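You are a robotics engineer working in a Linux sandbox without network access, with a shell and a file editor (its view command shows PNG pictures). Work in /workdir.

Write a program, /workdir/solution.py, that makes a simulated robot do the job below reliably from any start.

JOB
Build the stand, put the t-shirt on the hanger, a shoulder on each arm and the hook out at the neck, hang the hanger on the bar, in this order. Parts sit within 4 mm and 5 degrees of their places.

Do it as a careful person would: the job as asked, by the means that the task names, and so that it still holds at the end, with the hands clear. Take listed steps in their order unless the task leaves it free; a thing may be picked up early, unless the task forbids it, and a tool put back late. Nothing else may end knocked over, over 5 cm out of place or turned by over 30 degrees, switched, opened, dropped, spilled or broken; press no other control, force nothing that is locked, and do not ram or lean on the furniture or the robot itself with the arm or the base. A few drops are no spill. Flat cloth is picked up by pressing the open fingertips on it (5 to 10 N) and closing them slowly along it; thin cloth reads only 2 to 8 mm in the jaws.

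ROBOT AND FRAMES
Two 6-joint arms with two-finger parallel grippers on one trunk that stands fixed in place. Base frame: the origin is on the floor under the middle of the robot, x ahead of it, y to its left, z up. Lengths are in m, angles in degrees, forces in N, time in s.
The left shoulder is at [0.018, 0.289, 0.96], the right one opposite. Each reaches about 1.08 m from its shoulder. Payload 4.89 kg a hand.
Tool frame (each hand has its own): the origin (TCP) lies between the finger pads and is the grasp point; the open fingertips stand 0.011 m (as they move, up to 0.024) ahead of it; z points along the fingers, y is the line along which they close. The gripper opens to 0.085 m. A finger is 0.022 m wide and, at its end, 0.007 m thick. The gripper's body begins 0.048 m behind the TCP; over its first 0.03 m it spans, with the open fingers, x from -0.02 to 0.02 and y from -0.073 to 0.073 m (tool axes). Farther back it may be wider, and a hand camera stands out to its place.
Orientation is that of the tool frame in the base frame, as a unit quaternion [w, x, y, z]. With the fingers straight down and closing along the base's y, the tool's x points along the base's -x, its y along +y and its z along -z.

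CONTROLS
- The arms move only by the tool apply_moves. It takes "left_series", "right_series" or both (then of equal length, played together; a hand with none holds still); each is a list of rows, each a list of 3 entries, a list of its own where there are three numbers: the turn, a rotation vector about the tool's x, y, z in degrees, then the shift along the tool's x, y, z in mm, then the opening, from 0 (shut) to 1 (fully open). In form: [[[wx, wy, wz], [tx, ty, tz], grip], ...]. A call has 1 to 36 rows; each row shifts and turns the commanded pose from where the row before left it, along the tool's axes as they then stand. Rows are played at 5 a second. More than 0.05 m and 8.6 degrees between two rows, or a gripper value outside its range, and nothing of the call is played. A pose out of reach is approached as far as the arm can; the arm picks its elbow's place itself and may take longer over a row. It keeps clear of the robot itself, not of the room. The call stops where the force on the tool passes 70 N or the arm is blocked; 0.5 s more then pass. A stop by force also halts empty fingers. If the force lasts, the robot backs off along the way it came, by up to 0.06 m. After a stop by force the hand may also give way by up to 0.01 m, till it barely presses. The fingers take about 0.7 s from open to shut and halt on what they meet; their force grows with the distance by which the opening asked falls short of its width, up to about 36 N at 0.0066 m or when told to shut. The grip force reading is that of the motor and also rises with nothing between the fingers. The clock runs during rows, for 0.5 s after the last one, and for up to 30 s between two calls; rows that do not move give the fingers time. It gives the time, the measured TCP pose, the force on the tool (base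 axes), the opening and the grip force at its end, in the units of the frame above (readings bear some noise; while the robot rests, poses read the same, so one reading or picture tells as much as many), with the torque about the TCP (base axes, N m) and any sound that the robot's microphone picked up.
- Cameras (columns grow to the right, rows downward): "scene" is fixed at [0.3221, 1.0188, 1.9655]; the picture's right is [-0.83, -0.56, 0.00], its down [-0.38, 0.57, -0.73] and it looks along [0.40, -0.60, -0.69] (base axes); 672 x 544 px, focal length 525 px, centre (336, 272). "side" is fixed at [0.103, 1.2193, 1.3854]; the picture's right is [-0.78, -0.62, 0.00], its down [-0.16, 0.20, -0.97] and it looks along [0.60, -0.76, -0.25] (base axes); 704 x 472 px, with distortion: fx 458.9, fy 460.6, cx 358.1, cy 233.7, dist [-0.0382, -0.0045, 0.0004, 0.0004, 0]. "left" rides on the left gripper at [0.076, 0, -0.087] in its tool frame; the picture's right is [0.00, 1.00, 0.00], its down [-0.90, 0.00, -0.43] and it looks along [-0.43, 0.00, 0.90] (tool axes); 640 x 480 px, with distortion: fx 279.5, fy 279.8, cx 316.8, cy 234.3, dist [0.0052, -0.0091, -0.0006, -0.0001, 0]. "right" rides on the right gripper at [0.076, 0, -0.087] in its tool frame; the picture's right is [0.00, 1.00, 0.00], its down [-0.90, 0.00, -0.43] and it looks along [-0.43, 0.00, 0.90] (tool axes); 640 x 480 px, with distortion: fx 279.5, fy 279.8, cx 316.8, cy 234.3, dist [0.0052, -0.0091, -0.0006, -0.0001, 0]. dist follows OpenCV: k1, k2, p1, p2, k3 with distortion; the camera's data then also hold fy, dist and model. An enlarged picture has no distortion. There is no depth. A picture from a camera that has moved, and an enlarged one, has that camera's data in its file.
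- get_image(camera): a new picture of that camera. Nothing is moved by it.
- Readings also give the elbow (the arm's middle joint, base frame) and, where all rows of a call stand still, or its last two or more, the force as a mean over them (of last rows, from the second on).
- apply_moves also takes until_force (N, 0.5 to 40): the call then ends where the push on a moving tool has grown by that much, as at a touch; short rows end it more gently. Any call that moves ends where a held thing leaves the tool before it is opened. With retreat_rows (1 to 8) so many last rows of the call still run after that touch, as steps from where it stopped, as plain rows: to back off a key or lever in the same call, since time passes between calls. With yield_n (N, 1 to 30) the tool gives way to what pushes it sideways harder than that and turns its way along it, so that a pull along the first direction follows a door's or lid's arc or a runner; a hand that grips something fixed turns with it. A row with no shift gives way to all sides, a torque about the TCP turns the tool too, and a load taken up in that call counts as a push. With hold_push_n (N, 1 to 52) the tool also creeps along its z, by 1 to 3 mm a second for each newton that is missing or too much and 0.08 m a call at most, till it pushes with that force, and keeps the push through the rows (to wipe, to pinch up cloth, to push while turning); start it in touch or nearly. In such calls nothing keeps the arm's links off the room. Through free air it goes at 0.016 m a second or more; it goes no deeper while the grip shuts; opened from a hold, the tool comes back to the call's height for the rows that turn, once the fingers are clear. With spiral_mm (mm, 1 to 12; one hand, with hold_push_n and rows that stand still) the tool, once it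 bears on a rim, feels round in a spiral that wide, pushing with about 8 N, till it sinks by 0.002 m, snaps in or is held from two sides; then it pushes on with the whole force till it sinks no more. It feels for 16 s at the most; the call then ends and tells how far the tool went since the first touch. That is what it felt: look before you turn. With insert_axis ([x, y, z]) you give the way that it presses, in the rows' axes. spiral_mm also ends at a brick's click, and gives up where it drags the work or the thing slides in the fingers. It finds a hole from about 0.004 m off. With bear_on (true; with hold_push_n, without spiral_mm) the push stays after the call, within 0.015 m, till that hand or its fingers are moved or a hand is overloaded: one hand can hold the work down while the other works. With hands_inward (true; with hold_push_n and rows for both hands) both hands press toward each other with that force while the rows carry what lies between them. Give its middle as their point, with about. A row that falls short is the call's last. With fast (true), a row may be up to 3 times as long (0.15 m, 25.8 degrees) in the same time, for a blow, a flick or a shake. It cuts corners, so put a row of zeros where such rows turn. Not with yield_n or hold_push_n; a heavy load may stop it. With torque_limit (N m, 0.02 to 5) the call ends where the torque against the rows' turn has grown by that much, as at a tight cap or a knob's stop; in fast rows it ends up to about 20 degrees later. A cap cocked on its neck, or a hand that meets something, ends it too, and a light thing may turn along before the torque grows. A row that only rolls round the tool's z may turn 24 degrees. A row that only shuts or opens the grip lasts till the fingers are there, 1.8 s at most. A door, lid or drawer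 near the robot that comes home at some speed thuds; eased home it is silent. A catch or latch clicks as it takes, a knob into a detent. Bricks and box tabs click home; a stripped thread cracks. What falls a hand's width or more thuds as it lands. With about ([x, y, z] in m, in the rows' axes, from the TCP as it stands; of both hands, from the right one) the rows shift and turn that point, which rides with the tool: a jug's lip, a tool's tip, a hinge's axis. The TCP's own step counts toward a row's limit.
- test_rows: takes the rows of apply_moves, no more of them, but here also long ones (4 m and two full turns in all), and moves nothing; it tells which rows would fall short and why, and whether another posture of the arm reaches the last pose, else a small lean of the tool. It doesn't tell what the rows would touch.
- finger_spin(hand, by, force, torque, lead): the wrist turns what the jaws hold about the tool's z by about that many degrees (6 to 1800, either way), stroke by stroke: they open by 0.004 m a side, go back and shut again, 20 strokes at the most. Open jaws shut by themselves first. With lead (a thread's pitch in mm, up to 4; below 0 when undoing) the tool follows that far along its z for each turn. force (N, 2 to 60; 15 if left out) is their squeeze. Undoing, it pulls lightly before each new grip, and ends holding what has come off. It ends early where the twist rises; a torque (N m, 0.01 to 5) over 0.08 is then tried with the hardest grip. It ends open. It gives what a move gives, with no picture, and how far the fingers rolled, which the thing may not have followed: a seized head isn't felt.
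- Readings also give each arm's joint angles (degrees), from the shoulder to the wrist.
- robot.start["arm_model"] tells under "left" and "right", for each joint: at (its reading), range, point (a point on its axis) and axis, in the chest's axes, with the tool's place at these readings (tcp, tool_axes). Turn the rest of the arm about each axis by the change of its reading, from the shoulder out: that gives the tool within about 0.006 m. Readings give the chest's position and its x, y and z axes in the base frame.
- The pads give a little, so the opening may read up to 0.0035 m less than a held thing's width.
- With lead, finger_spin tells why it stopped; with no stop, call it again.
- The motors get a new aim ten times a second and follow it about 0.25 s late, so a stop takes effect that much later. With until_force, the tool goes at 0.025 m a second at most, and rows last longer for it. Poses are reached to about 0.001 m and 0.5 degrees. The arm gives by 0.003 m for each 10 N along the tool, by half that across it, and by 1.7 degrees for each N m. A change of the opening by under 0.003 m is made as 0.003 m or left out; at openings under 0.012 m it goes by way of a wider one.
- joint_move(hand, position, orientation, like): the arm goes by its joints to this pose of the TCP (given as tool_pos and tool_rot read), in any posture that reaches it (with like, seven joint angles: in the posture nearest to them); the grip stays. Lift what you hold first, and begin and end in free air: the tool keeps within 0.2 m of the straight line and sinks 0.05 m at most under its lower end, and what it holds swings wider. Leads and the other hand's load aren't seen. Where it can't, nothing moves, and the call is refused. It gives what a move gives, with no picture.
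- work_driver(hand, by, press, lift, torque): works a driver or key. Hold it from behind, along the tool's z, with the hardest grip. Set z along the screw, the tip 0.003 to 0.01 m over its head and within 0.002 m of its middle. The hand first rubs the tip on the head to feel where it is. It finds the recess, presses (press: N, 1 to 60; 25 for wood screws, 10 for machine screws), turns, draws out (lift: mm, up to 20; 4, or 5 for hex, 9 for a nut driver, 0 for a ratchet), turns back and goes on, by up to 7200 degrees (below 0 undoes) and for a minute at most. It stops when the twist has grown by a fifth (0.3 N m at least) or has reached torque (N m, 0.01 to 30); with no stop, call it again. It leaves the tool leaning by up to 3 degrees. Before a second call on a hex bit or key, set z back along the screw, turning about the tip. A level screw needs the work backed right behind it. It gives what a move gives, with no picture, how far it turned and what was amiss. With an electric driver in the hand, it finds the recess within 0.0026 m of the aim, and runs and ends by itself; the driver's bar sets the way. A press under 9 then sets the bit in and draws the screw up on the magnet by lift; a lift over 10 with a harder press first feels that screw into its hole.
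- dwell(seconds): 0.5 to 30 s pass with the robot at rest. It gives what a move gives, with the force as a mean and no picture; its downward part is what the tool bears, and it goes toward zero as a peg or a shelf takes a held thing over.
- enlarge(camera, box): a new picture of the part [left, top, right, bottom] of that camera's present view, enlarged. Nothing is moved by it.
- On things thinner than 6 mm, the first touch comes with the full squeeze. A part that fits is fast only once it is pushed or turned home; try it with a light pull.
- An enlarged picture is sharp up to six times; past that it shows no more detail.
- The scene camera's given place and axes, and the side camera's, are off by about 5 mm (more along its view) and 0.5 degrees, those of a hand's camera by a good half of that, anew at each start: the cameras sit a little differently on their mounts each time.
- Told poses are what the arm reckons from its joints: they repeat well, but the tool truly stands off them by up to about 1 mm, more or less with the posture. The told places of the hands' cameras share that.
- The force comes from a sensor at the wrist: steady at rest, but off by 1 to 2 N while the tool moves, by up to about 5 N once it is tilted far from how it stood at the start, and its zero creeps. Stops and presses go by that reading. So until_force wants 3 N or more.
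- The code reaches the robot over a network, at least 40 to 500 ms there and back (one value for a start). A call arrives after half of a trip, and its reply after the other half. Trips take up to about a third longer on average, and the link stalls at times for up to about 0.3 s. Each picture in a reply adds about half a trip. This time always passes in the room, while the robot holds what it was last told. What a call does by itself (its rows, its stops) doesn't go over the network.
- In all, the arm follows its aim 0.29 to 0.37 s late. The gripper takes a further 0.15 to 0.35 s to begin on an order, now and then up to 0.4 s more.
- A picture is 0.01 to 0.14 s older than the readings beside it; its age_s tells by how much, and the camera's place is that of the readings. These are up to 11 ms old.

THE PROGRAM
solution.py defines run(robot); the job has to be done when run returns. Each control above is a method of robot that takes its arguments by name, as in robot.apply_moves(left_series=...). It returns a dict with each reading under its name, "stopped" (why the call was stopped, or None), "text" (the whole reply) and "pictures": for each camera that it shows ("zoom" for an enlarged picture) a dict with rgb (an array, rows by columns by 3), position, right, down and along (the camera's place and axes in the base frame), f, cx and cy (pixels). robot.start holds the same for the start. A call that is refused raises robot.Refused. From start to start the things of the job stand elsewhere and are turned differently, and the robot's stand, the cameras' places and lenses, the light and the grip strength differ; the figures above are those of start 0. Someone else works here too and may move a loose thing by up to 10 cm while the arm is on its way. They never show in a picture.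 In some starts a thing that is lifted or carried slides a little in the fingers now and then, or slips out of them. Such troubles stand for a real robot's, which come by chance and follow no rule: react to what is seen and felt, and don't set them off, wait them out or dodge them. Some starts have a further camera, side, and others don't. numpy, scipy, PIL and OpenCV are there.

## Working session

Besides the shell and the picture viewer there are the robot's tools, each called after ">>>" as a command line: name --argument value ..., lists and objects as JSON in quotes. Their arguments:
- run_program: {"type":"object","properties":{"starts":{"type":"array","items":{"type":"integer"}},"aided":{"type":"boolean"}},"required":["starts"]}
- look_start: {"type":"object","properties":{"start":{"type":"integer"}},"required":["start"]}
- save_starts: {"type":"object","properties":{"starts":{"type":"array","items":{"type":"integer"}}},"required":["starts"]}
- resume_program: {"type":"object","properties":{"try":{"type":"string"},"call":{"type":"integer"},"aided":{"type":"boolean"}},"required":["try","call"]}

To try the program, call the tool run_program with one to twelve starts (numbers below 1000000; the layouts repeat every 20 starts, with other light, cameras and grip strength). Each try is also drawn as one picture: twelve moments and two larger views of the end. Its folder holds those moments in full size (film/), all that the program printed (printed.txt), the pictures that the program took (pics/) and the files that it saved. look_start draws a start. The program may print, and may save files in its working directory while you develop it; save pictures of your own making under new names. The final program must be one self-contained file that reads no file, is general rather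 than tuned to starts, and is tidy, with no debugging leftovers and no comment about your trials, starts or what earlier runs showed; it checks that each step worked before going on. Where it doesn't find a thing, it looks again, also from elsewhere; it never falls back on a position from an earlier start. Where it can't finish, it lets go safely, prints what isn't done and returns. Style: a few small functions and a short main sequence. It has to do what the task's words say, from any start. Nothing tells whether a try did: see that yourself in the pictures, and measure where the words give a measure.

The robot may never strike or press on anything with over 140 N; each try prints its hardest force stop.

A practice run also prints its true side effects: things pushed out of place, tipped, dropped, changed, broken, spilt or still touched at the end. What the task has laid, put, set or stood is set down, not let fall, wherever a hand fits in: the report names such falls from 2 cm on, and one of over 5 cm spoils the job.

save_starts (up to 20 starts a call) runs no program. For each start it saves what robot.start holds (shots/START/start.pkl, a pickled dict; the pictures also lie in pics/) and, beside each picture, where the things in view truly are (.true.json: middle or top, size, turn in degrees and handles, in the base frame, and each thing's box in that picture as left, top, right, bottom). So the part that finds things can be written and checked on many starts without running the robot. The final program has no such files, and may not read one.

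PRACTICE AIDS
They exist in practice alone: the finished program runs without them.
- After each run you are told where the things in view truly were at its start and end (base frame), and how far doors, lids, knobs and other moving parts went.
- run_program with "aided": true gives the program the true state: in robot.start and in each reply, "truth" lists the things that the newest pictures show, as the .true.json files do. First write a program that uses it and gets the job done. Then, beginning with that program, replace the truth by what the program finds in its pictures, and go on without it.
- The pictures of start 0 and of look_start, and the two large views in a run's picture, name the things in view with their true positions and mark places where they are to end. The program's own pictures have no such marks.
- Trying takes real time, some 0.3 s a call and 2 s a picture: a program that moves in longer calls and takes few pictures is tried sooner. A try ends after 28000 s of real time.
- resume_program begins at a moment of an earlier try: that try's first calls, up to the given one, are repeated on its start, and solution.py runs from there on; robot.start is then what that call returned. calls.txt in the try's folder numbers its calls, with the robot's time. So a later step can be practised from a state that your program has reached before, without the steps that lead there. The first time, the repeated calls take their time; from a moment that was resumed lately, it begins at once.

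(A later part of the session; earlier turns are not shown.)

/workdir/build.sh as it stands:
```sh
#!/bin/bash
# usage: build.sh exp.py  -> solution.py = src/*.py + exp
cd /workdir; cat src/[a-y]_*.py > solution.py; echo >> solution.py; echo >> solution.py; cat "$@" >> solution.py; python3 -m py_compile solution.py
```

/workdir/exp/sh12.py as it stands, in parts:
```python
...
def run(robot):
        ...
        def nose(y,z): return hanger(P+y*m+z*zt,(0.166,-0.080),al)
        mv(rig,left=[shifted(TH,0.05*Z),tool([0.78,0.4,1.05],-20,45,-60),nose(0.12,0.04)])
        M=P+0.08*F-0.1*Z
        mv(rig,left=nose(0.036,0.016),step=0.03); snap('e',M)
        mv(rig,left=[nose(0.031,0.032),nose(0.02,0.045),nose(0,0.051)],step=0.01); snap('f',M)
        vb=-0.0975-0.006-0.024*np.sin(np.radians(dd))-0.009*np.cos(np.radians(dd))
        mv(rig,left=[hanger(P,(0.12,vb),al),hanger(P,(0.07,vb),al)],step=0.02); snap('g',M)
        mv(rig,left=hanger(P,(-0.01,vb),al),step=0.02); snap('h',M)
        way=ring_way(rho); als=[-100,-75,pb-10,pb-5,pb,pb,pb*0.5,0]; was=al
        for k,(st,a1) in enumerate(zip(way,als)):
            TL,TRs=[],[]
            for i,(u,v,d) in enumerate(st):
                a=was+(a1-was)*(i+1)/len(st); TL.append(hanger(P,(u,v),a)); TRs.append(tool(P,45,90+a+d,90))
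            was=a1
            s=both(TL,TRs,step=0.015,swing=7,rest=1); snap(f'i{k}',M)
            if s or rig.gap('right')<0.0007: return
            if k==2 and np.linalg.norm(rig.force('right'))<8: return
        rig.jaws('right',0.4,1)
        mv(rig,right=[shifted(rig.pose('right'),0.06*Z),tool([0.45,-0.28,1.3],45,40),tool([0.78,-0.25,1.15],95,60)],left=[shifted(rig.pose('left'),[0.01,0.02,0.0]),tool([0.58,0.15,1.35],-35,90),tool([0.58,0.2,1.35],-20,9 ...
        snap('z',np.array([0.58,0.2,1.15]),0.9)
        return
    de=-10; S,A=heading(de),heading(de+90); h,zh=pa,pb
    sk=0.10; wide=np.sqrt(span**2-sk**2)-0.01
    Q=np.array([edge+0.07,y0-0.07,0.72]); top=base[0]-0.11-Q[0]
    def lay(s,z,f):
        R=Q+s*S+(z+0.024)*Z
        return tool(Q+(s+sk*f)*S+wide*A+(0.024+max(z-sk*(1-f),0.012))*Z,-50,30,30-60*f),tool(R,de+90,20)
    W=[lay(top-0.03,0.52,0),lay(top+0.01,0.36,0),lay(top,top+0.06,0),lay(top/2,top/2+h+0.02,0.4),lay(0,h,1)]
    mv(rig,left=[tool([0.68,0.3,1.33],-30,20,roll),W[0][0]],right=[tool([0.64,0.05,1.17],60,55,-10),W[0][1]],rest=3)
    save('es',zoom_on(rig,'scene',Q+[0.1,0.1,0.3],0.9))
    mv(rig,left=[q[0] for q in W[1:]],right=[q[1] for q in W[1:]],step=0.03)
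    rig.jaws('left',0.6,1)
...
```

```bash
cd /workdir; python3 - <<'E'
s=open('exp/sh12.py').read()
s=s.replace("als=[-100,-75,pb-10,pb-5,pb,pb,pb*0.5,0]","als=[-100,-75,pb-10,pb-5,pb,pb*0.6,pb*0.3,0]")
s=s.replace("de=-10;","de=-25;").replace("Q=np.array([edge+0.07,y0-0.07,0.72])","Q=np.array([edge+0.06,0.02,0.72])")
s=s.replace("max(z-sk*(1-f),0.012)","max(z-sk*(1-f),0.03)").replace("top=base[0]-0.11-Q[0]","top=min(base[0]-0.11-Q[0],0.2)")
open('exp/sh12.py','w').write(s)
E
./build.sh exp/common.py exp/sh12.py; python3 dev/fake.py 0 11 14 15 16 1 3 13 18 10 5 12
```

```text
0 ok 66.3
11 ok 67.9
14 ok 66.5
15 ok 66.9
16 ok 67.9
1 ok 67.7
3 ok 67.1
13 ok 150.4
18 ok 141.6
10 ok 152.6
5 ok 142.0
12 ok 150.6
```

>>> run_program --starts '[0,11,14,15,16,1,3,13,18,10,5,12]' --aided true

```text
start 0: the program crashed; ended at 47 s after 26 calls; force stops 0; side effects: cr hanger is still touched; cr top is still touched; picture: runs/017_start0/film.png
truly, at the start (base frame, m): rail base middle [0.857, 0.092, 0.751], turned -95.0 degrees; steel tube middle [0.738, -0.258, 0.746], turned -75.0 degrees; steel tube middle [0.761, -0.339, 0.746], turned -75.0 degrees; tube joiner middle [0.641, -0.144, 0.758], turned 121.0 degrees; side hook middle [0.751, 0.409, 0.731], turned 107.0 degrees; post head middle [0.58, 0.334, 0.756], turned -23.0 degrees; steel tube middle [0.75, -0.299, 0.746], turned -75.0 degrees; steel tube middle [0.772, -0.38, 0.746], turned -75.0 degrees; tube joiner middle [0.595, -0.09, 0.758], turned 6.0 degrees; side hook middle [0.598, 0.137, 0.731], turned -121.0 degrees; post head middle [0.575, 0.261, 0.756], turned 61.0 degrees; top bar middle [0.783, -0.42, 0.746], turned 15.0 degrees; end knob middle [0.626, 0.056, 0.732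], turned 62.0 degrees; end knob middle [0.639, 0.269, 0.732], turned 76.0 degrees; t-shirt middle [0.629, 0.54, 0.755], its own corners (two of the hem, then the upper outer ends) [[0.596, 0.523, 0.734], [0.562, 0.552, 0.721], [0.607, 0.495, 0.721], [0.542, 0.607, 0.721]], the middle of its top edge [0.671, 0.555, 0.722], 15% lying open; hanger middle [0.955, 0.56, 0.742], turned -83.0 degrees
truly, at the end (base frame, m): rail base middle [0.857, 0.092, 0.751], turned -95.0 degrees; steel tube middle [0.738, -0.258, 0.746], turned -75.0 degrees; steel tube middle [0.761, -0.339, 0.746], turned -75.0 degrees; tube joiner middle [0.641, -0.144, 0.758], turned 121.0 degrees; side hook middle [0.751, 0.409, 0.731], turned 107.0 degrees; post head middle [0.58, 0.334, 0.756], turned -23.0 degrees; steel tube middle [0.75, -0.299, 0.746], turned -75.0 degrees; steel tube middle [0.772, -0.38, 0.746], turned -75.0 degrees; tube joiner middle [0.595, -0.09, 0.758], turned 6.0 degrees; side hook middle [0.594, 0.127, 0.731], turned -126.0 degrees; post head middle [0.575, 0.261, 0.756], turned 61.0 degrees; top bar middle [0.783, -0.42, 0.746], turned 15.0 degrees; end knob middle [0.631, 0.054, 0.732], turned -8.0 degrees; end knob middle [0.608, 0.178, 0.732], turned -165.0 degrees; t-shirt middle [0.462, -0.049, 0.955], its own corners (two of the hem, then the upper outer ends) [[0.516, -0.054, 0.722], [0.42, -0.034, 0.695], [0.437, -0.09, 0.993], [0.491, -0.117, 0.94]], the middle of its top edge [0.48, -0.058, 1.244], 9% lying open; hanger middle [0.611, 0.102, 1.205], turned 45.0 degrees
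Traceback (most recent call last):
  File "solution.py", line 455, in run
    mv(rig,left=[nose(0.031,0.032),nose(0.02,0.045),nose(0,0.051)],step=0.01); snap('f',M)
    ~~^^^^^^^^^^^^^^^^^^^^^^^^^^^^^^^^^^^^^^^^^^^^^^^^^^^^^^^^^^^^^^^^^^^^^^^
  File "solution.py", line 300, in mv
    if e>0.01: raise Failed(f'{h} short by {e} '+rig.now['text'][:300])
               ^^^^^^^^^^^^^^^^^^^^^^^^^^^^^^^^^^^^^^^^^^^^^^^^^^^^^^^^
<run_path>.Failed: left short by 0.011655636167063143 clock: 46.5
left_tool_pos: [0.6108, 0.11, 1.1805]
left_tool_rot: [0.111, 0.615, -0.394, 0.674]
left_force: [22.3, 26.8, -4.6]
left_torque: [-0.3, 0.99, -0.04]
left_finger_gap: 0.0073
left_grip_force: 36.0
left_joint angles: [2.2, 12.5, 0.0, 122.7, 220.3, 50.3, 153.6]
left_elbow: [0.1519, 0.41, 1.375

start 11: the program ran to its end; ended at 91 s after 75 calls; force stops 1, the hardest at 83 N; side effects: cr hanger is still touched; cr top is still touched; picture: runs/017_start11/film.png
truly, at the start (base frame, m): rail base middle [0.901, -0.022, 0.751], turned -84.0 degrees; steel tube middle [0.722, -0.319, 0.746], turned -95.0 degrees; steel tube middle [0.714, -0.403, 0.746], turned -95.0 degrees; tube joiner middle [0.579, -0.046, 0.758], turned 108.0 degrees; side hook middle [0.661, 0.289, 0.731], turned -171.0 degrees; post head middle [0.693, 0.211, 0.756], turned 38.0 degrees; steel tube middle [0.718, -0.361, 0.746], turned -95.0 degrees; steel tube middle [0.71, -0.445, 0.746], turned -95.0 degrees; tube joiner middle [0.602, -0.229, 0.758], turned 92.0 degrees; side hook middle [0.688, 0.061, 0.731], turned 152.0 degrees; post head middle [0.602, 0.065, 0.756], turned 39.0 degrees; top bar middle [0.706, -0.486, 0.746], turned -5.0 degrees; end knob middle [0.708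, -0.043, 0.732], turned -41.0 degrees; end knob middle [0.599, -0.147, 0.732], turned -152.0 degrees; t-shirt middle [0.679, 0.44, 0.755], its own corners (two of the hem, then the upper outer ends) [[0.646, 0.423, 0.734], [0.612, 0.452, 0.721], [0.657, 0.395, 0.721], [0.592, 0.507, 0.721]], the middle of its top edge [0.721, 0.455, 0.722], 15% lying open; hanger middle [0.92, 0.479, 0.742], turned -98.0 degrees
truly, at the end (base frame, m): rail base middle [0.901, -0.022, 0.751], turned -84.0 degrees; steel tube middle [0.722, -0.319, 0.746], turned -95.0 degrees; steel tube middle [0.714, -0.403, 0.746], turned -95.0 degrees; tube joiner middle [0.579, -0.046, 0.758], turned 108.0 degrees; side hook middle [0.661, 0.289, 0.731], turned -171.0 degrees; post head middle [0.693, 0.211, 0.756], turned 38.0 degrees; steel tube middle [0.718, -0.361, 0.746], turned -95.0 degrees; steel tube middle [0.71, -0.445, 0.746], turned -95.0 degrees; tube joiner middle [0.602, -0.229, 0.758], turned 92.0 degrees; side hook middle [0.688, 0.061, 0.731], turned 152.0 degrees; post head middle [0.602, 0.065, 0.756], turned 39.0 degrees; top bar middle [0.706, -0.486, 0.746], turned -5.0 degrees; end knob middle [0.708, -0.043, 0.732], turned -41.0 degrees; end knob middle [0.599, -0.147, 0.732], turned -152.0 degrees; t-shirt middle [0.591, 0.087, 1.044], its own corners (two of the hem, then the upper outer ends) [[0.746, 0.206, 0.853], [0.619, 0.124, 0.781], [0.53, 0.04, 1.014], [0.644, 0.079, 1.046]], the middle of its top edge [0.48, -0.049, 1.232], 14% lying open; hanger middle [0.604, 0.1, 1.263], turned -134.0 degrees

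start 14: the program ran to its end; ended at 26 s after 13 calls; force stops 0; side effects: cr top is still touched; picture: runs/017_start14/film.png
truly, at the start (base frame, m): rail base middle [0.897, 0.083, 0.751], turned -93.0 degrees; steel tube middle [0.862, -0.228, 0.746], turned -97.0 degrees; steel tube middle [0.852, -0.311, 0.746], turned -97.0 degrees; tube joiner middle [0.713, -0.129, 0.758], turned -115.0 degrees; side hook middle [0.645, 0.336, 0.731], turned 156.0 degrees; post head middle [0.65, -0.045, 0.756], turned 82.0 degrees; steel tube middle [0.857, -0.27, 0.746], turned -97.0 degrees; steel tube middle [0.847, -0.353, 0.746], turned -97.0 degrees; tube joiner middle [0.672, 0.272, 0.758], turned 73.0 degrees; side hook middle [0.648, 0.171, 0.731], turned -119.0 degrees; post head middle [0.631, 0.1, 0.756], turned -7.0 degrees; top bar middle [0.842, -0.395, 0.746], turned -7.0 degrees; end knob middle [0.673, 0.008, 0.732], turned 117.0 degrees; end knob middle [0.57, 0.166, 0.732], turned -84.0 degrees; t-shirt middle [0.679, 0.54, 0.755], its own corners (two of the hem, then the upper outer ends) [[0.646, 0.523, 0.734], [0.612, 0.552, 0.721], [0.657, 0.495, 0.721], [0.592, 0.607, 0.721]], the middle of its top edge [0.721, 0.555, 0.722], 15% lying open; hanger middle [0.969, 0.581, 0.742], turned -83.0 degrees
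truly, at the end (base frame, m): rail base middle [0.897, 0.083, 0.751], turned -93.0 degrees; steel tube middle [0.862, -0.228, 0.746], turned -97.0 degrees; steel tube middle [0.852, -0.311, 0.746], turned -97.0 degrees; tube joiner middle [0.713, -0.129, 0.758], turned -115.0 degrees; side hook middle [0.645, 0.336, 0.731], turned 156.0 degrees; post head middle [0.65, -0.045, 0.756], turned 82.0 degrees; steel tube middle [0.857, -0.27, 0.746], turned -97.0 degrees; steel tube middle [0.847, -0.353, 0.746], turned -97.0 degrees; tube joiner middle [0.672, 0.272, 0.758], turned 73.0 degrees; side hook middle [0.648, 0.171, 0.731], turned -119.0 degrees; post head middle [0.631, 0.1, 0.756], turned -7.0 degrees; top bar middle [0.842, -0.395, 0.746], turned -7.0 degrees; end knob middle [0.673, 0.008, 0.732], turned 117.0 degrees; end knob middle [0.57, 0.166, 0.732], turned -84.0 degrees; t-shirt middle [0.617, 0.251, 1.074], its own corners (two of the hem, then the upper outer ends) [[0.621, 0.254, 0.993], [0.644, 0.29, 0.811], [0.562, 0.22, 0.837], [0.626, 0.253, 1.366]], the middle of its top edge [0.646, 0.194, 1.081], 11% lying open; hanger middle [0.969, 0.581, 0.742], turned -83.0 degrees

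start 15: the program crashed; ended at 46 s after 26 calls; force stops 0; side effects: cr hanger is still touched; cr top is still touched; picture: runs/017_start15/film.png
truly, at the start (base frame, m): rail base middle [0.926, -0.033, 0.751], turned -89.0 degrees; steel tube middle [0.833, -0.377, 0.746], turned -109.0 degrees; steel tube middle [0.806, -0.457, 0.746], turned -109.0 degrees; tube joiner middle [0.626, -0.34, 0.758], turned 73.0 degrees; side hook middle [0.746, 0.07, 0.731], turned 81.0 degrees; post head middle [0.623, -0.11, 0.756], turned -22.0 degrees; steel tube middle [0.819, -0.417, 0.746], turned -109.0 degrees; steel tube middle [0.792, -0.496, 0.746], turned -109.0 degrees; tube joiner middle [0.597, 0.053, 0.758], turned -141.0 degrees; side hook middle [0.656, -0.019, 0.731], turned 55.0 degrees; post head middle [0.644, 0.219, 0.756], turned 25.0 degrees; top bar middle [0.778, -0.536, 0.746], turned -19.0 degrees; end knob middle [0.734, -0.114, 0.732], turned -14.0 degrees; end knob middle [0.585, 0.153, 0.732], turned -40.0 degrees; t-shirt middle [0.679, 0.39, 0.755], its own corners (two of the hem, then the upper outer ends) [[0.646, 0.373, 0.734], [0.612, 0.402, 0.721], [0.657, 0.345, 0.721], [0.592, 0.457, 0.721]], the middle of its top edge [0.721, 0.405, 0.722], 15% lying open; hanger middle [0.936, 0.423, 0.742], turned -82.0 degrees
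truly, at the end (base frame, m): rail base middle [0.926, -0.033, 0.751], turned -89.0 degrees; steel tube middle [0.833, -0.377, 0.746], turned -109.0 degrees; steel tube middle [0.806, -0.457, 0.746], turned -109.0 degrees; tube joiner middle [0.626, -0.34, 0.758], turned 73.0 degrees; side hook middle [0.746, 0.07, 0.731], turned 81.0 degrees; post head middle [0.623, -0.11, 0.756], turned -22.0 degrees; steel tube middle [0.819, -0.417, 0.746], turned -109.0 degrees; steel tube middle [0.792, -0.496, 0.746], turned -109.0 degrees; tube joiner middle [0.597, 0.053, 0.758], turned -141.0 degrees; side hook middle [0.656, -0.019, 0.731], turned 55.0 degrees; post head middle [0.617, 0.186, 0.732], turned -42.0 degrees; top bar middle [0.778, -0.536, 0.746], turned -19.0 degrees; end knob middle [0.734, -0.114, 0.732], turned -14.0 degrees; end knob middle [0.143, -0.173, 0.058], turned -46.0 degrees; t-shirt middle [0.456, -0.054, 0.963], its own corners (two of the hem, then the upper outer ends) [[0.431, -0.116, 0.698], [0.402, -0.078, 0.706], [0.42, -0.069, 0.991], [0.514, -0.089, 0.96]], the middle of its top edge [0.47, -0.062, 1.263], 9% lying open; hanger middle [0.591, 0.081, 1.158], turned 45.0 degrees
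Traceback (most recent call last):
  File "solution.py", line 455, in run
    mv(rig,left=[nose(0.031,0.032),nose(0.02,0.045),nose(0,0.051)],step=0.01); snap('f',M)
    ~~^^^^^^^^^^^^^^^^^^^^^^^^^^^^^^^^^^^^^^^^^^^^^^^^^^^^^^^^^^^^^^^^^^^^^^^
  File "solution.py", line 300, in mv
    if e>0.01: raise Failed(f'{h} short by {e} '+rig.now['text'][:300])
               ^^^^^^^^^^^^^^^^^^^^^^^^^^^^^^^^^^^^^^^^^^^^^^^^^^^^^^^^
<run_path>.Failed: left short by 0.017179140342983155 clock: 46.1
left_tool_pos: [0.5869, 0.085, 1.1326]
left_tool_rot: [0.214, 0.641, -0.306, 0.67]
left_force: [29.6, 29.1, -22.4]
left_torque: [-0.24, 0.69, 0.19]
left_finger_gap: 0.0072
left_grip_force: 30.6
left_joint angles: [5.7, 19.9, 0.0, 126.0, 235.2, 52.4, 171.8]
left_elbow: [0.203, 0.3989, 1.3

start 16: the program crashed; ended at 59 s after 26 calls; force stops 0; side effects: cr hanger is still touched; cr top is still touched; picture: runs/017_start16/film.png
truly, at the start (base frame, m): rail base middle [0.915, 0.01, 0.751], turned -88.0 degrees; steel tube middle [0.781, -0.299, 0.746], turned -99.0 degrees; steel tube middle [0.768, -0.382, 0.746], turned -99.0 degrees; tube joiner middle [0.606, -0.146, 0.758], turned -57.0 degrees; side hook middle [0.582, 0.128, 0.731], turned -69.0 degrees; post head middle [0.633, 0.003, 0.756], turned -35.0 degrees; steel tube middle [0.774, -0.34, 0.746], turned -99.0 degrees; steel tube middle [0.761, -0.423, 0.746], turned -99.0 degrees; tube joiner middle [0.713, -0.148, 0.758], turned -42.0 degrees; side hook middle [0.704, 0.043, 0.731], turned 68.0 degrees; post head middle [0.673, -0.062, 0.756], turned -80.0 degrees; top bar middle [0.755, -0.465, 0.746], turned -9.0 degrees; end knob middle [0.742, 0.278, 0.732], turned 118.0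 degrees; end knob middle [0.713, 0.193, 0.732], turned -64.0 degrees; t-shirt middle [0.679, 0.44, 0.755], its own corners (two of the hem, then the upper outer ends) [[0.646, 0.423, 0.734], [0.612, 0.452, 0.721], [0.657, 0.395, 0.721], [0.592, 0.507, 0.721]], the middle of its top edge [0.721, 0.455, 0.722], 15% lying open; hanger middle [0.967, 0.482, 0.742], turned -101.0 degrees
truly, at the end (base frame, m): rail base middle [0.915, 0.01, 0.751], turned -88.0 degrees; steel tube middle [0.781, -0.299, 0.746], turned -99.0 degrees; steel tube middle [0.768, -0.382, 0.746], turned -99.0 degrees; tube joiner middle [0.606, -0.146, 0.758], turned -57.0 degrees; side hook middle [0.574, 0.119, 0.731], turned -93.0 degrees; post head middle [0.633, 0.003, 0.756], turned -35.0 degrees; steel tube middle [0.774, -0.34, 0.746], turned -99.0 degrees; steel tube middle [0.761, -0.423, 0.746], turned -99.0 degrees; tube joiner middle [0.713, -0.148, 0.758], turned -42.0 degrees; side hook middle [0.704, 0.043, 0.731], turned 68.0 degrees; post head middle [0.673, -0.062, 0.756], turned -80.0 degrees; top bar middle [0.755, -0.465, 0.746], turned -9.0 degrees; end knob middle [0.742, 0.278, 0.732], turned 118.0 degrees; end knob middle [0.713, 0.193, 0.732], turned -64.0 degrees; t-shirt middle [0.46, -0.048, 0.955], its own corners (two of the hem, then the upper outer ends) [[0.45, -0.077, 0.678], [0.411, -0.028, 0.698], [0.41, -0.087, 1.001], [0.521, -0.013, 0.929]], the middle of its top edge [0.473, -0.055, 1.235], 9% lying open; hanger middle [0.601, 0.093, 1.179], turned 45.0 degrees
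Traceback (most recent call last):
  File "solution.py", line 455, in run
    mv(rig,left=[nose(0.031,0.032),nose(0.02,0.045),nose(0,0.051)],step=0.01); snap('f',M)
    ~~^^^^^^^^^^^^^^^^^^^^^^^^^^^^^^^^^^^^^^^^^^^^^^^^^^^^^^^^^^^^^^^^^^^^^^^
  File "solution.py", line 300, in mv
    if e>0.01: raise Failed(f'{h} short by {e} '+rig.now['text'][:300])
               ^^^^^^^^^^^^^^^^^^^^^^^^^^^^^^^^^^^^^^^^^^^^^^^^^^^^^^^^
<run_path>.Failed: left short by 0.015220972439072578 clock: 58.6
left_tool_pos: [0.6002, 0.0988, 1.1545]
left_tool_rot: [0.151, 0.651, -0.36, 0.651]
left_force: [28.9, 26.0, -14.6]
left_torque: [-0.52, 0.58, 0.1]
left_finger_gap: 0.0073
left_grip_force: 33.9
left_joint angles: [4.1, 13.2, 0.0, 125.0, 220.6, 52.4, 159.4]
left_elbow: [0.1561, 0.4061, 1.

start 1: the program crashed; ended at 54 s after 26 calls; force stops 0; side effects: cr hanger is still touched; cr top is still touched; picture: runs/017_start1/film.png
truly, at the start (base frame, m): rail base middle [0.846, -0.191, 0.751], turned -90.0 degrees; steel tube middle [0.82, -0.505, 0.746], turned -100.0 degrees; steel tube middle [0.805, -0.588, 0.746], turned -100.0 degrees; tube joiner middle [0.551, -0.188, 0.758], turned -159.0 degrees; side hook middle [0.736, 0.078, 0.731], turned 166.0 degrees; post head middle [0.603, -0.012, 0.756], turned -25.0 degrees; steel tube middle [0.812, -0.547, 0.746], turned -100.0 degrees; steel tube middle [0.797, -0.629, 0.746], turned -100.0 degrees; tube joiner middle [0.631, -0.283, 0.758], turned 46.0 degrees; side hook middle [0.606, -0.069, 0.731], turned -164.0 degrees; post head middle [0.571, -0.258, 0.756], turned 177.0 degrees; top bar middle [0.79, -0.671, 0.746], turned -10.0 degrees; end knob middle [0.754, 0.193, 0.732], turned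 -142.0 degrees; end knob middle [0.625, -0.143, 0.732], turned 176.0 degrees; t-shirt middle [0.629, 0.29, 0.755], its own corners (two of the hem, then the upper outer ends) [[0.596, 0.273, 0.734], [0.562, 0.302, 0.721], [0.607, 0.245, 0.721], [0.542, 0.357, 0.721]], the middle of its top edge [0.671, 0.305, 0.722], 15% lying open; hanger middle [0.984, 0.307, 0.742], turned -97.0 degrees
truly, at the end (base frame, m): rail base middle [0.846, -0.191, 0.751], turned -90.0 degrees; steel tube middle [0.82, -0.505, 0.746], turned -100.0 degrees; steel tube middle [0.805, -0.588, 0.746], turned -100.0 degrees; tube joiner middle [0.551, -0.188, 0.758], turned -159.0 degrees; side hook middle [0.736, 0.078, 0.731], turned 166.0 degrees; post head middle [0.603, -0.012, 0.756], turned -25.0 degrees; steel tube middle [0.812, -0.547, 0.746], turned -100.0 degrees; steel tube middle [0.797, -0.629, 0.746], turned -100.0 degrees; tube joiner middle [0.631, -0.283, 0.758], turned 46.0 degrees; side hook middle [0.606, -0.069, 0.731], turned -164.0 degrees; post head middle [0.571, -0.258, 0.756], turned 177.0 degrees; top bar middle [0.79, -0.671, 0.746], turned -10.0 degrees; end knob middle [0.751, 0.196, 0.732], turned 148.0 degrees; end knob middle [0.625, -0.143, 0.732], turned 176.0 degrees; t-shirt middle [0.459, -0.051, 0.957], its own corners (two of the hem, then the upper outer ends) [[0.539, -0.049, 0.722], [0.417, -0.046, 0.701], [0.438, -0.107, 1.001], [0.484, 0.024, 0.934]], the middle of its top edge [0.468, -0.06, 1.233], 11% lying open; hanger middle [0.592, 0.081, 1.158], turned 45.0 degrees
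Traceback (most recent call last):
  File "solution.py", line 455, in run
    mv(rig,left=[nose(0.031,0.032),nose(0.02,0.045),nose(0,0.051)],step=0.01); snap('f',M)
    ~~^^^^^^^^^^^^^^^^^^^^^^^^^^^^^^^^^^^^^^^^^^^^^^^^^^^^^^^^^^^^^^^^^^^^^^^
  File "solution.py", line 300, in mv
    if e>0.01: raise Failed(f'{h} short by {e} '+rig.now['text'][:300])
               ^^^^^^^^^^^^^^^^^^^^^^^^^^^^^^^^^^^^^^^^^^^^^^^^^^^^^^^^
<run_path>.Failed: left short by 0.018122156435985914 clock: 54.1
left_tool_pos: [0.5872, 0.0858, 1.1334]
left_tool_rot: [0.187, 0.697, -0.326, 0.611]
left_force: [30.2, 28.6, -21.9]
left_torque: [-0.6, 0.79, 0.48]
left_finger_gap: 0.0075
left_grip_force: 42.2
left_joint angles: [6.5, 11.9, 0.0, 127.0, 215.9, 55.1, 164.5]
left_elbow: [0.1461, 0.4031, 1

start 3: the program crashed; ended at 50 s after 26 calls; force stops 0; side effects: cr hanger is still touched; cr top is still touched; picture: runs/017_start3/film.png
truly, at the start (base frame, m): rail base middle [0.856, 0.036, 0.751], turned -79.0 degrees; steel tube middle [0.825, -0.268, 0.746], turned -99.0 degrees; steel tube middle [0.812, -0.351, 0.746], turned -99.0 degrees; tube joiner middle [0.606, -0.311, 0.758], turned 42.0 degrees; side hook middle [0.599, 0.352, 0.731], turned 38.0 degrees; post head middle [0.652, -0.025, 0.756], turned 159.0 degrees; steel tube middle [0.819, -0.31, 0.746], turned -99.0 degrees; steel tube middle [0.806, -0.393, 0.746], turned -99.0 degrees; tube joiner middle [0.615, -0.198, 0.758], turned 77.0 degrees; side hook middle [0.618, 0.165, 0.731], turned -11.0 degrees; post head middle [0.595, 0.042, 0.756], turned -31.0 degrees; top bar middle [0.8, -0.434, 0.746], turned -9.0 degrees; end knob middle [0.589, -0.108, 0.732], turned -118.0 degrees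; end knob middle [0.762, 0.325, 0.732], turned -164.0 degrees; t-shirt middle [0.679, 0.49, 0.755], its own corners (two of the hem, then the upper outer ends) [[0.646, 0.473, 0.734], [0.612, 0.502, 0.721], [0.657, 0.445, 0.721], [0.592, 0.557, 0.721]], the middle of its top edge [0.721, 0.505, 0.722], 15% lying open; hanger middle [0.987, 0.521, 0.742], turned -107.0 degrees
truly, at the end (base frame, m): rail base middle [0.856, 0.036, 0.751], turned -79.0 degrees; steel tube middle [0.825, -0.268, 0.746], turned -99.0 degrees; steel tube middle [0.812, -0.351, 0.746], turned -99.0 degrees; tube joiner middle [0.606, -0.311, 0.758], turned 42.0 degrees; side hook middle [0.598, 0.352, 0.731], turned 39.0 degrees; post head middle [0.652, -0.025, 0.756], turned 159.0 degrees; steel tube middle [0.819, -0.31, 0.746], turned -99.0 degrees; steel tube middle [0.806, -0.393, 0.746], turned -99.0 degrees; tube joiner middle [0.615, -0.198, 0.758], turned 77.0 degrees; side hook middle [0.618, 0.164, 0.731], turned -11.0 degrees; post head middle [0.595, 0.042, 0.756], turned -31.0 degrees; top bar middle [0.8, -0.434, 0.746], turned -9.0 degrees; end knob middle [0.589, -0.108, 0.732], turned -118.0 degrees; end knob middle [0.762, 0.325, 0.732], turned -164.0 degrees; t-shirt middle [0.465, -0.044, 0.954], its own corners (two of the hem, then the upper outer ends) [[0.468, -0.109, 0.682], [0.402, -0.038, 0.696], [0.416, -0.077, 0.993], [0.523, -0.076, 0.936]], the middle of its top edge [0.48, -0.056, 1.243], 9% lying open; hanger middle [0.612, 0.101, 1.205], turned 45.0 degrees
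Traceback (most recent call last):
  File "solution.py", line 455, in run
    mv(rig,left=[nose(0.031,0.032),nose(0.02,0.045),nose(0,0.051)],step=0.01); snap('f',M)
    ~~^^^^^^^^^^^^^^^^^^^^^^^^^^^^^^^^^^^^^^^^^^^^^^^^^^^^^^^^^^^^^^^^^^^^^^^
  File "solution.py", line 300, in mv
    if e>0.01: raise Failed(f'{h} short by {e} '+rig.now['text'][:300])
               ^^^^^^^^^^^^^^^^^^^^^^^^^^^^^^^^^^^^^^^^^^^^^^^^^^^^^^^^
<run_path>.Failed: left short by 0.013056977895390414 clock: 49.5
left_tool_pos: [0.6119, 0.1106, 1.181]
left_tool_rot: [0.089, 0.649, -0.402, 0.64]
left_force: [23.1, 24.7, -6.5]
left_torque: [-0.56, 0.57, -0.01]
left_finger_gap: 0.0067
left_grip_force: 36.3
left_joint angles: [3.5, 8.3, 0.0, 122.8, 209.4, 54.4, 149.2]
left_elbow: [0.1209, 0.409, 1.38

start 13: the program crashed; ended at 142 s after 78 calls; force stops 0; side effects: cr joiner1 on the floor; cr hook1 on the floor; cr head1 on the floor; cr knob1 on the floor; cr joiner2 on the floor; cr hook2 on the floor; picture: runs/017_start13/film.png
truly, at the start (base frame, m): rail base middle [0.927, -0.067, 0.751], turned -91.0 degrees; steel tube middle [0.936, -0.385, 0.746], turned -106.0 degrees; steel tube middle [0.913, -0.466, 0.746], turned -106.0 degrees; tube joiner middle [0.685, -0.362, 0.758], turned -106.0 degrees; side hook middle [0.693, 0.154, 0.731], turned 17.0 degrees; post head middle [0.763, 0.026, 0.756], turned 8.0 degrees; steel tube middle [0.925, -0.425, 0.746], turned -106.0 degrees; steel tube middle [0.902, -0.506, 0.746], turned -106.0 degrees; tube joiner middle [0.672, -0.178, 0.758], turned -143.0 degrees; side hook middle [0.675, -0.056, 0.731], turned -11.0 degrees; post head middle [0.659, -0.288, 0.756], turned 102.0 degrees; top bar middle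 [0.89, -0.546, 0.746], turned -16.0 degrees; end knob middle [0.594, -0.068, 0.732], turned 83.0 degrees; end knob middle [0.696, -0.113, 0.732], turned 77.0 degrees; t-shirt middle [0.729, 0.39, 0.755], its own corners (two of the hem, then the upper outer ends) [[0.696, 0.373, 0.734], [0.662, 0.402, 0.721], [0.707, 0.345, 0.721], [0.642, 0.457, 0.721]], the middle of its top edge [0.771, 0.405, 0.722], 15% lying open; hanger middle [0.999, 0.378, 0.742], turned -78.0 degrees
truly, at the end (base frame, m): rail base middle [0.927, -0.067, 0.751], turned -91.0 degrees; steel tube middle [0.936, -0.385, 0.746], turned -106.0 degrees; steel tube middle [0.913, -0.466, 0.746], turned -106.0 degrees; tube joiner middle [0.548, -0.615, 0.012], turned 172.0 degrees; side hook middle [0.378, 0.14, 0.011], turned 33.0 degrees; post head middle [0.489, 0.025, 0.036], turned 52.0 degrees; steel tube middle [0.925, -0.425, 0.746], turned -106.0 degrees; steel tube middle [0.902, -0.506, 0.746], turned -106.0 degrees; tube joiner middle [0.687, -0.423, 0.012], turned -122.0 degrees; side hook middle [0.493, -0.056, 0.011], turned -2.0 degrees; post head middle [0.389, -0.098, 0.013], turned 27.0 degrees; top bar middle [0.89, -0.546, 0.746], turned -16.0 degrees; end knob middle [0.581, -0.112, 0.012], turned -127.0 degrees; end knob middle [0.273, 0.061, 0.012], turned -108.0 degrees; t-shirt middle [0.802, 0.061, 0.741], its own corners (two of the hem, then the upper outer ends) [[0.922, 0.196, 0.724], [0.822, 0.004, 0.722], [0.807, -0.135, 0.726], [0.84, 0.265, 0.725]], the middle of its top edge [0.692, 0.047, 0.787], 36% lying open; hanger middle [0.589, 0.075, 0.742], turned 38.0 degrees
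Traceback (most recent call last):
  File "solution.py", line 491, in run
    mv(rig,left=H3@GH,right=tool(at(H3,0.03,-0.115,up*0.85),de+90,25),step=0.02); snap('g',M)
    ~~^^^^^^^^^^^^^^^^^^^^^^^^^^^^^^^^^^^^^^^^^^^^^^^^^^^^^^^^^^^^^^^^^^^^^^^^^^
  File "solution.py", line 300, in mv
    if e>0.01: raise Failed(f'{h} short by {e} '+rig.now['text'][:300])
               ^^^^^^^^^^^^^^^^^^^^^^^^^^^^^^^^^^^^^^^^^^^^^^^^^^^^^^^^
<run_path>.Failed: right short by 0.010393568426234562 clock: 142.2
left_tool_pos: [0.5745, 0.0944, 0.7494]
left_tool_rot: [-0.087, 0.87, -0.472, -0.11]
left_force: [-7.0, -28.2, -8.1]
left_torque: [3.01, -0.2, -2.33]
left_finger_gap: 0.0064
left_grip_force: 34.1
left_joint angles: [24.0, 40.9, 0.0, 94.4, 123.3, 100.8, 148.2]
left_elbow: [0.3109, 0.3009

start 18: the program ran to its end; ended at 184 s after 120 calls; force stops 0; side effects: cr joiner1 on the floor; cr hook1 on the floor; cr head1 on the floor; cr joiner2 on the floor; cr hook2 on the floor; cr head2 on the floor; picture: runs/017_start18/film.png
truly, at the start (base frame, m): rail base middle [0.916, -0.052, 0.751], turned -87.0 degrees; steel tube middle [0.789, -0.367, 0.746], turned -96.0 degrees; steel tube middle [0.78, -0.45, 0.746], turned -96.0 degrees; tube joiner middle [0.712, -0.055, 0.758], turned -129.0 degrees; side hook middle [0.759, 0.232, 0.731], turned 14.0 degrees; post head middle [0.613, 0.11, 0.756], turned -83.0 degrees; steel tube middle [0.785, -0.409, 0.746], turned -96.0 degrees; steel tube middle [0.776, -0.492, 0.746], turned -96.0 degrees; tube joiner middle [0.631, -0.099, 0.758], turned 137.0 degrees; side hook middle [0.673, 0.032, 0.731], turned 139.0 degrees; post head middle [0.584, 0.174, 0.756], turned -172.0 degrees; top bar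 middle [0.771, -0.534, 0.746], turned -6.0 degrees; end knob middle [0.577, 0.289, 0.732], turned -178.0 degrees; end knob middle [0.637, -0.158, 0.732], turned -29.0 degrees; t-shirt middle [0.679, 0.39, 0.755], its own corners (two of the hem, then the upper outer ends) [[0.646, 0.373, 0.734], [0.612, 0.402, 0.721], [0.657, 0.345, 0.721], [0.592, 0.457, 0.721]], the middle of its top edge [0.721, 0.405, 0.722], 15% lying open; hanger middle [0.956, 0.388, 0.742], turned -81.0 degrees
truly, at the end (base frame, m): rail base middle [0.916, -0.052, 0.751], turned -87.0 degrees; steel tube middle [0.789, -0.367, 0.746], turned -96.0 degrees; steel tube middle [0.78, -0.45, 0.746], turned -96.0 degrees; tube joiner middle [0.454, 0.179, 0.012], turned -28.0 degrees; side hook middle [0.405, 0.209, 0.011], turned 56.0 degrees; post head middle [0.44, 0.11, 0.036], turned -57.0 degrees; steel tube middle [0.785, -0.409, 0.746], turned -96.0 degrees; steel tube middle [0.776, -0.492, 0.746], turned -96.0 degrees; tube joiner middle [0.531, 0.335, 0.012], turned 158.0 degrees; side hook middle [0.538, 0.051, 0.011], turned -10.0 degrees; post head middle [0.174, 0.258, 0.012], turned 72.0 degrees; top bar middle [0.771, -0.534, 0.746], turned -6.0 degrees; end knob middle [0.577, 0.284, 0.732], turned -106.0 degrees; end knob middle [0.4, -0.32, 0.012], turned -26.0 degrees; t-shirt middle [0.627, 0.204, 1.106], its own corners (two of the hem, then the upper outer ends) [[0.665, 0.098, 0.892], [0.629, 0.215, 0.817], [0.718, 0.233, 1.061], [0.534, 0.073, 1.256]], the middle of its top edge [0.656, 0.296, 1.302], 15% lying open; hanger middle [0.607, 0.198, 1.324], turned -114.0 degrees

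start 10: the program crashed; ended at 164 s after 82 calls; force stops 2, the hardest at 82 N; side effects: cr joiner1 on the floor; cr head1 on the floor; cr knob1 on the floor; cr joiner2 on the floor; cr hook2 on the floor; cr head2 on the floor; picture: runs/017_start10/film.png
truly, at the start (base frame, m): rail base middle [0.913, -0.038, 0.751], turned -94.0 degrees; steel tube middle [0.789, -0.389, 0.746], turned -86.0 degrees; steel tube middle [0.796, -0.473, 0.746], turned -86.0 degrees; tube joiner middle [0.566, -0.222, 0.758], turned -100.0 degrees; side hook middle [0.654, 0.189, 0.731], turned 110.0 degrees; post head middle [0.604, -0.005, 0.756], turned -42.0 degrees; steel tube middle [0.792, -0.431, 0.746], turned -86.0 degrees; steel tube middle [0.799, -0.515, 0.746], turned -86.0 degrees; tube joiner middle [0.672, -0.149, 0.758], turned 15.0 degrees; side hook middle [0.722, 0.036, 0.731], turned -66.0 degrees; post head middle [0.649, -0.308, 0.756], turned 75.0 degrees; top bar middle [0.802, -0.556, 0.746], turned 4.0 degrees; end knob middle [0.735, 0.206, 0.732], turned 78.0 degrees; end knob middle [0.621, 0.059, 0.732], turned -176.0 degrees; t-shirt middle [0.679, 0.39, 0.755], its own corners (two of the hem, then the upper outer ends) [[0.646, 0.373, 0.734], [0.612, 0.402, 0.721], [0.657, 0.345, 0.721], [0.592, 0.457, 0.721]], the middle of its top edge [0.721, 0.405, 0.722], 15% lying open; hanger middle [0.997, 0.413, 0.742], turned -96.0 degrees
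truly, at the end (base frame, m): rail base middle [0.913, -0.038, 0.751], turned -94.0 degrees; steel tube middle [0.789, -0.389, 0.746], turned -86.0 degrees; steel tube middle [0.796, -0.473, 0.746], turned -86.0 degrees; tube joiner middle [0.474, -0.536, 0.012], turned -5.0 degrees; side hook middle [0.562, 0.213, 0.731], turned 91.0 degrees; post head middle [0.263, 0.266, 0.012], turned -148.0 degrees; steel tube middle [0.792, -0.431, 0.746], turned -86.0 degrees; steel tube middle [0.799, -0.515, 0.746], turned -86.0 degrees; tube joiner middle [0.541, 0.066, 0.012], turned -34.0 degrees; side hook middle [0.375, -0.256, 0.011], turned 55.0 degrees; post head middle [0.516, -0.923, 0.012], turned 6.0 degrees; top bar middle [0.802, -0.556, 0.746], turned 4.0 degrees; end knob middle [0.357, 0.429, 0.012], turned -49.0 degrees; end knob middle [0.918, 0.148, 0.012], turned -114.0 degrees; t-shirt middle [0.758, 0.065, 0.741], its own corners (two of the hem, then the upper outer ends) [[0.882, 0.197, 0.722], [0.778, -0.01, 0.722], [0.763, -0.116, 0.748], [0.798, 0.257, 0.723]], the middle of its top edge [0.658, 0.041, 0.788], 34% lying open; hanger middle [0.556, 0.072, 0.747], turned 38.0 degrees
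Traceback (most recent call last):
  File "solution.py", line 492, in run
    mv(rig,left=H4@GH,right=tool(at(H4,-0.06,-0.125,0.04),de+90,30),step=0.02); snap('h',M)
    ~~^^^^^^^^^^^^^^^^^^^^^^^^^^^^^^^^^^^^^^^^^^^^^^^^^^^^^^^^^^^^^^^^^^^^^^^^
  File "solution.py", line 296, in mv
    if s: raise Failed(s)
          ^^^^^^^^^^^^^^^
<run_path>.Failed: stopped in row 4 (left hand): the force on the tool passed its limit at 82 N (the readings are from after the stop) (hand on the other arm); the commanded pose is now the measured one

start 5: the program crashed; ended at 162 s after 72 calls; force stops 2, the hardest at 71 N; side effects: cr joiner1 on the floor; cr hook1 on the floor; cr head1 on the floor; cr knob1 on the floor; cr joiner2 on the floor; cr hook2 on the floor; picture: runs/017_start5/film.png
truly, at the start (base frame, m): rail base middle [0.908, -0.017, 0.751], turned -83.0 degrees; steel tube middle [0.872, -0.32, 0.746], turned -98.0 degrees; steel tube middle [0.861, -0.403, 0.746], turned -98.0 degrees; tube joiner middle [0.694, 0.034, 0.758], turned 9.0 degrees; side hook middle [0.615, 0.236, 0.731], turned -180.0 degrees; post head middle [0.614, -0.2, 0.756], turned 49.0 degrees; steel tube middle [0.867, -0.361, 0.746], turned -98.0 degrees; steel tube middle [0.856, -0.444, 0.746], turned -98.0 degrees; tube joiner middle [0.613, -0.261, 0.758], turned -115.0 degrees; side hook middle [0.623, 0.055, 0.731], turned -76.0 degrees; post head middle [0.714, -0.09, 0.756], turned 58.0 degrees; top bar middle [0.85, -0.486, 0.746], turned -8.0 degrees; end knob middle [0.699, -0.149, 0.732], turned -68.0 degrees; end knob middle [0.773, 0.318, 0.732], turned 126.0 degrees; t-shirt middle [0.679, 0.44, 0.755], its own corners (two of the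 hem, then the upper outer ends) [[0.646, 0.423, 0.734], [0.612, 0.452, 0.721], [0.657, 0.395, 0.721], [0.592, 0.507, 0.721]], the middle of its top edge [0.721, 0.455, 0.722], 15% lying open; hanger middle [0.959, 0.437, 0.742], turned -82.0 degrees
truly, at the end (base frame, m): rail base middle [0.908, -0.017, 0.751], turned -83.0 degrees; steel tube middle [0.872, -0.32, 0.746], turned -98.0 degrees; steel tube middle [0.861, -0.403, 0.746], turned -98.0 degrees; tube joiner middle [0.539, 0.248, 0.012], turned 21.0 degrees; side hook middle [0.499, 0.359, 0.009], turned 162.0 degrees; post head middle [0.453, -0.2, 0.036], turned 67.0 degrees; steel tube middle [0.867, -0.361, 0.746], turned -98.0 degrees; steel tube middle [0.856, -0.444, 0.746], turned -98.0 degrees; tube joiner middle [0.75, -0.071, 0.012], turned -7.0 degrees; side hook middle [0.472, -0.027, 0.011], turned -39.0 degrees; post head middle [0.521, -0.161, 0.012], turned 98.0 degrees; top bar middle [0.85, -0.486, 0.746], turned -8.0 degrees; end knob middle [0.858, 0.444, 0.012], turned -160.0 degrees; end knob middle [0.768, 0.316, 0.732], turned -164.0 degrees; t-shirt middle [0.767, 0.06, 0.742], its own corners (two of the hem, then the upper outer ends) [[0.878, 0.2, 0.737], [0.788, 0.003, 0.721], [0.788, -0.117, 0.743], [0.801, 0.256, 0.724]], the middle of its top edge [0.652, 0.037, 0.784], 37% lying open; hanger middle [0.544, 0.081, 0.739], turned 36.0 degrees
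Traceback (most recent call last):
  File "solution.py", line 491, in run
    mv(rig,left=H3@GH,right=tool(at(H3,0.03,-0.115,up*0.85),de+90,25),step=0.02); snap('g',M)
    ~~^^^^^^^^^^^^^^^^^^^^^^^^^^^^^^^^^^^^^^^^^^^^^^^^^^^^^^^^^^^^^^^^^^^^^^^^^^
  File "solution.py", line 296, in mv
    if s: raise Failed(s)
          ^^^^^^^^^^^^^^^
<run_path>.Failed: stopped in row 4 (left hand): the force on the tool passed its limit at 70 N (the readings are from after the stop) (hand on the other arm); the commanded pose is now the measured one

start 12: the program ran to its end; ended at 187 s after 97 calls; force stops 0; side effects: cr joiner1 on the floor; cr hook1 on the floor; cr head1 on the floor; cr knob1 on the floor; cr joiner2 on the floor; cr hook2 on the floor; picture: runs/017_start12/film.png
truly, at the start (base frame, m): rail base middle [0.888, 0.003, 0.751], turned -86.0 degrees; steel tube middle [0.799, -0.341, 0.746], turned -98.0 degrees; steel tube middle [0.787, -0.424, 0.746], turned -98.0 degrees; tube joiner middle [0.667, -0.083, 0.758], turned 2.0 degrees; side hook middle [0.581, 0.193, 0.731], turned 139.0 degrees; post head middle [0.707, 0.103, 0.756], turned -75.0 degrees; steel tube middle [0.793, -0.382, 0.746], turned -98.0 degrees; steel tube middle [0.78, -0.465, 0.746], turned -98.0 degrees; tube joiner middle [0.575, -0.275, 0.758], turned 94.0 degrees; side hook middle [0.624, 0.071, 0.731], turned -159.0 degrees; post head middle [0.625, -0.149, 0.756], turned -9.0 degrees; top bar middle [0.774, -0.507, 0.746], turned -8.0 degrees; end knob middle [0.726, 0.284, 0.732], turned -157.0 degrees; end knob middle [0.705, 0.003, 0.732], turned -31.0 degrees; t-shirt middle [0.679, 0.44, 0.755], its own corners (two of the hem,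 then the upper outer ends) [[0.646, 0.423, 0.734], [0.612, 0.452, 0.721], [0.657, 0.395, 0.721], [0.592, 0.507, 0.721]], the middle of its top edge [0.721, 0.455, 0.722], 15% lying open; hanger middle [1.012, 0.449, 0.742], turned -88.0 degrees
truly, at the end (base frame, m): rail base middle [0.888, 0.003, 0.751], turned -86.0 degrees; steel tube middle [0.799, -0.341, 0.746], turned -98.0 degrees; steel tube middle [0.787, -0.424, 0.746], turned -98.0 degrees; tube joiner middle [0.525, 0.191, 0.012], turned 176.0 degrees; side hook middle [0.393, 0.482, 0.009], turned -127.0 degrees; post head middle [0.465, 0.105, 0.036], turned -75.0 degrees; steel tube middle [0.793, -0.382, 0.746], turned -98.0 degrees; steel tube middle [0.78, -0.465, 0.746], turned -98.0 degrees; tube joiner middle [0.396, -0.01, 0.012], turned -7.0 degrees; side hook middle [0.452, 0.081, 0.011], turned 172.0 degrees; post head middle [0.465, -0.148, 0.036], turned -42.0 degrees; top bar middle [0.774, -0.507, 0.746], turned -8.0 degrees; end knob middle [0.556, 0.287, 0.012], turned -26.0 degrees; end knob middle [1.333, -0.067, 0.012], turned 139.0 degrees; t-shirt middle [0.761, 0.034, 0.748], its own corners (two of the hem, then the upper outer ends) [[0.863, 0.236, 0.731], [0.794, -0.009, 0.722], [0.737, -0.138, 0.721], [0.8, 0.165, 0.781]], the middle of its top edge [0.641, -0.087, 0.809], 27% lying open; hanger middle [0.654, 0.108, 0.804], turned 55.0 degrees
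```

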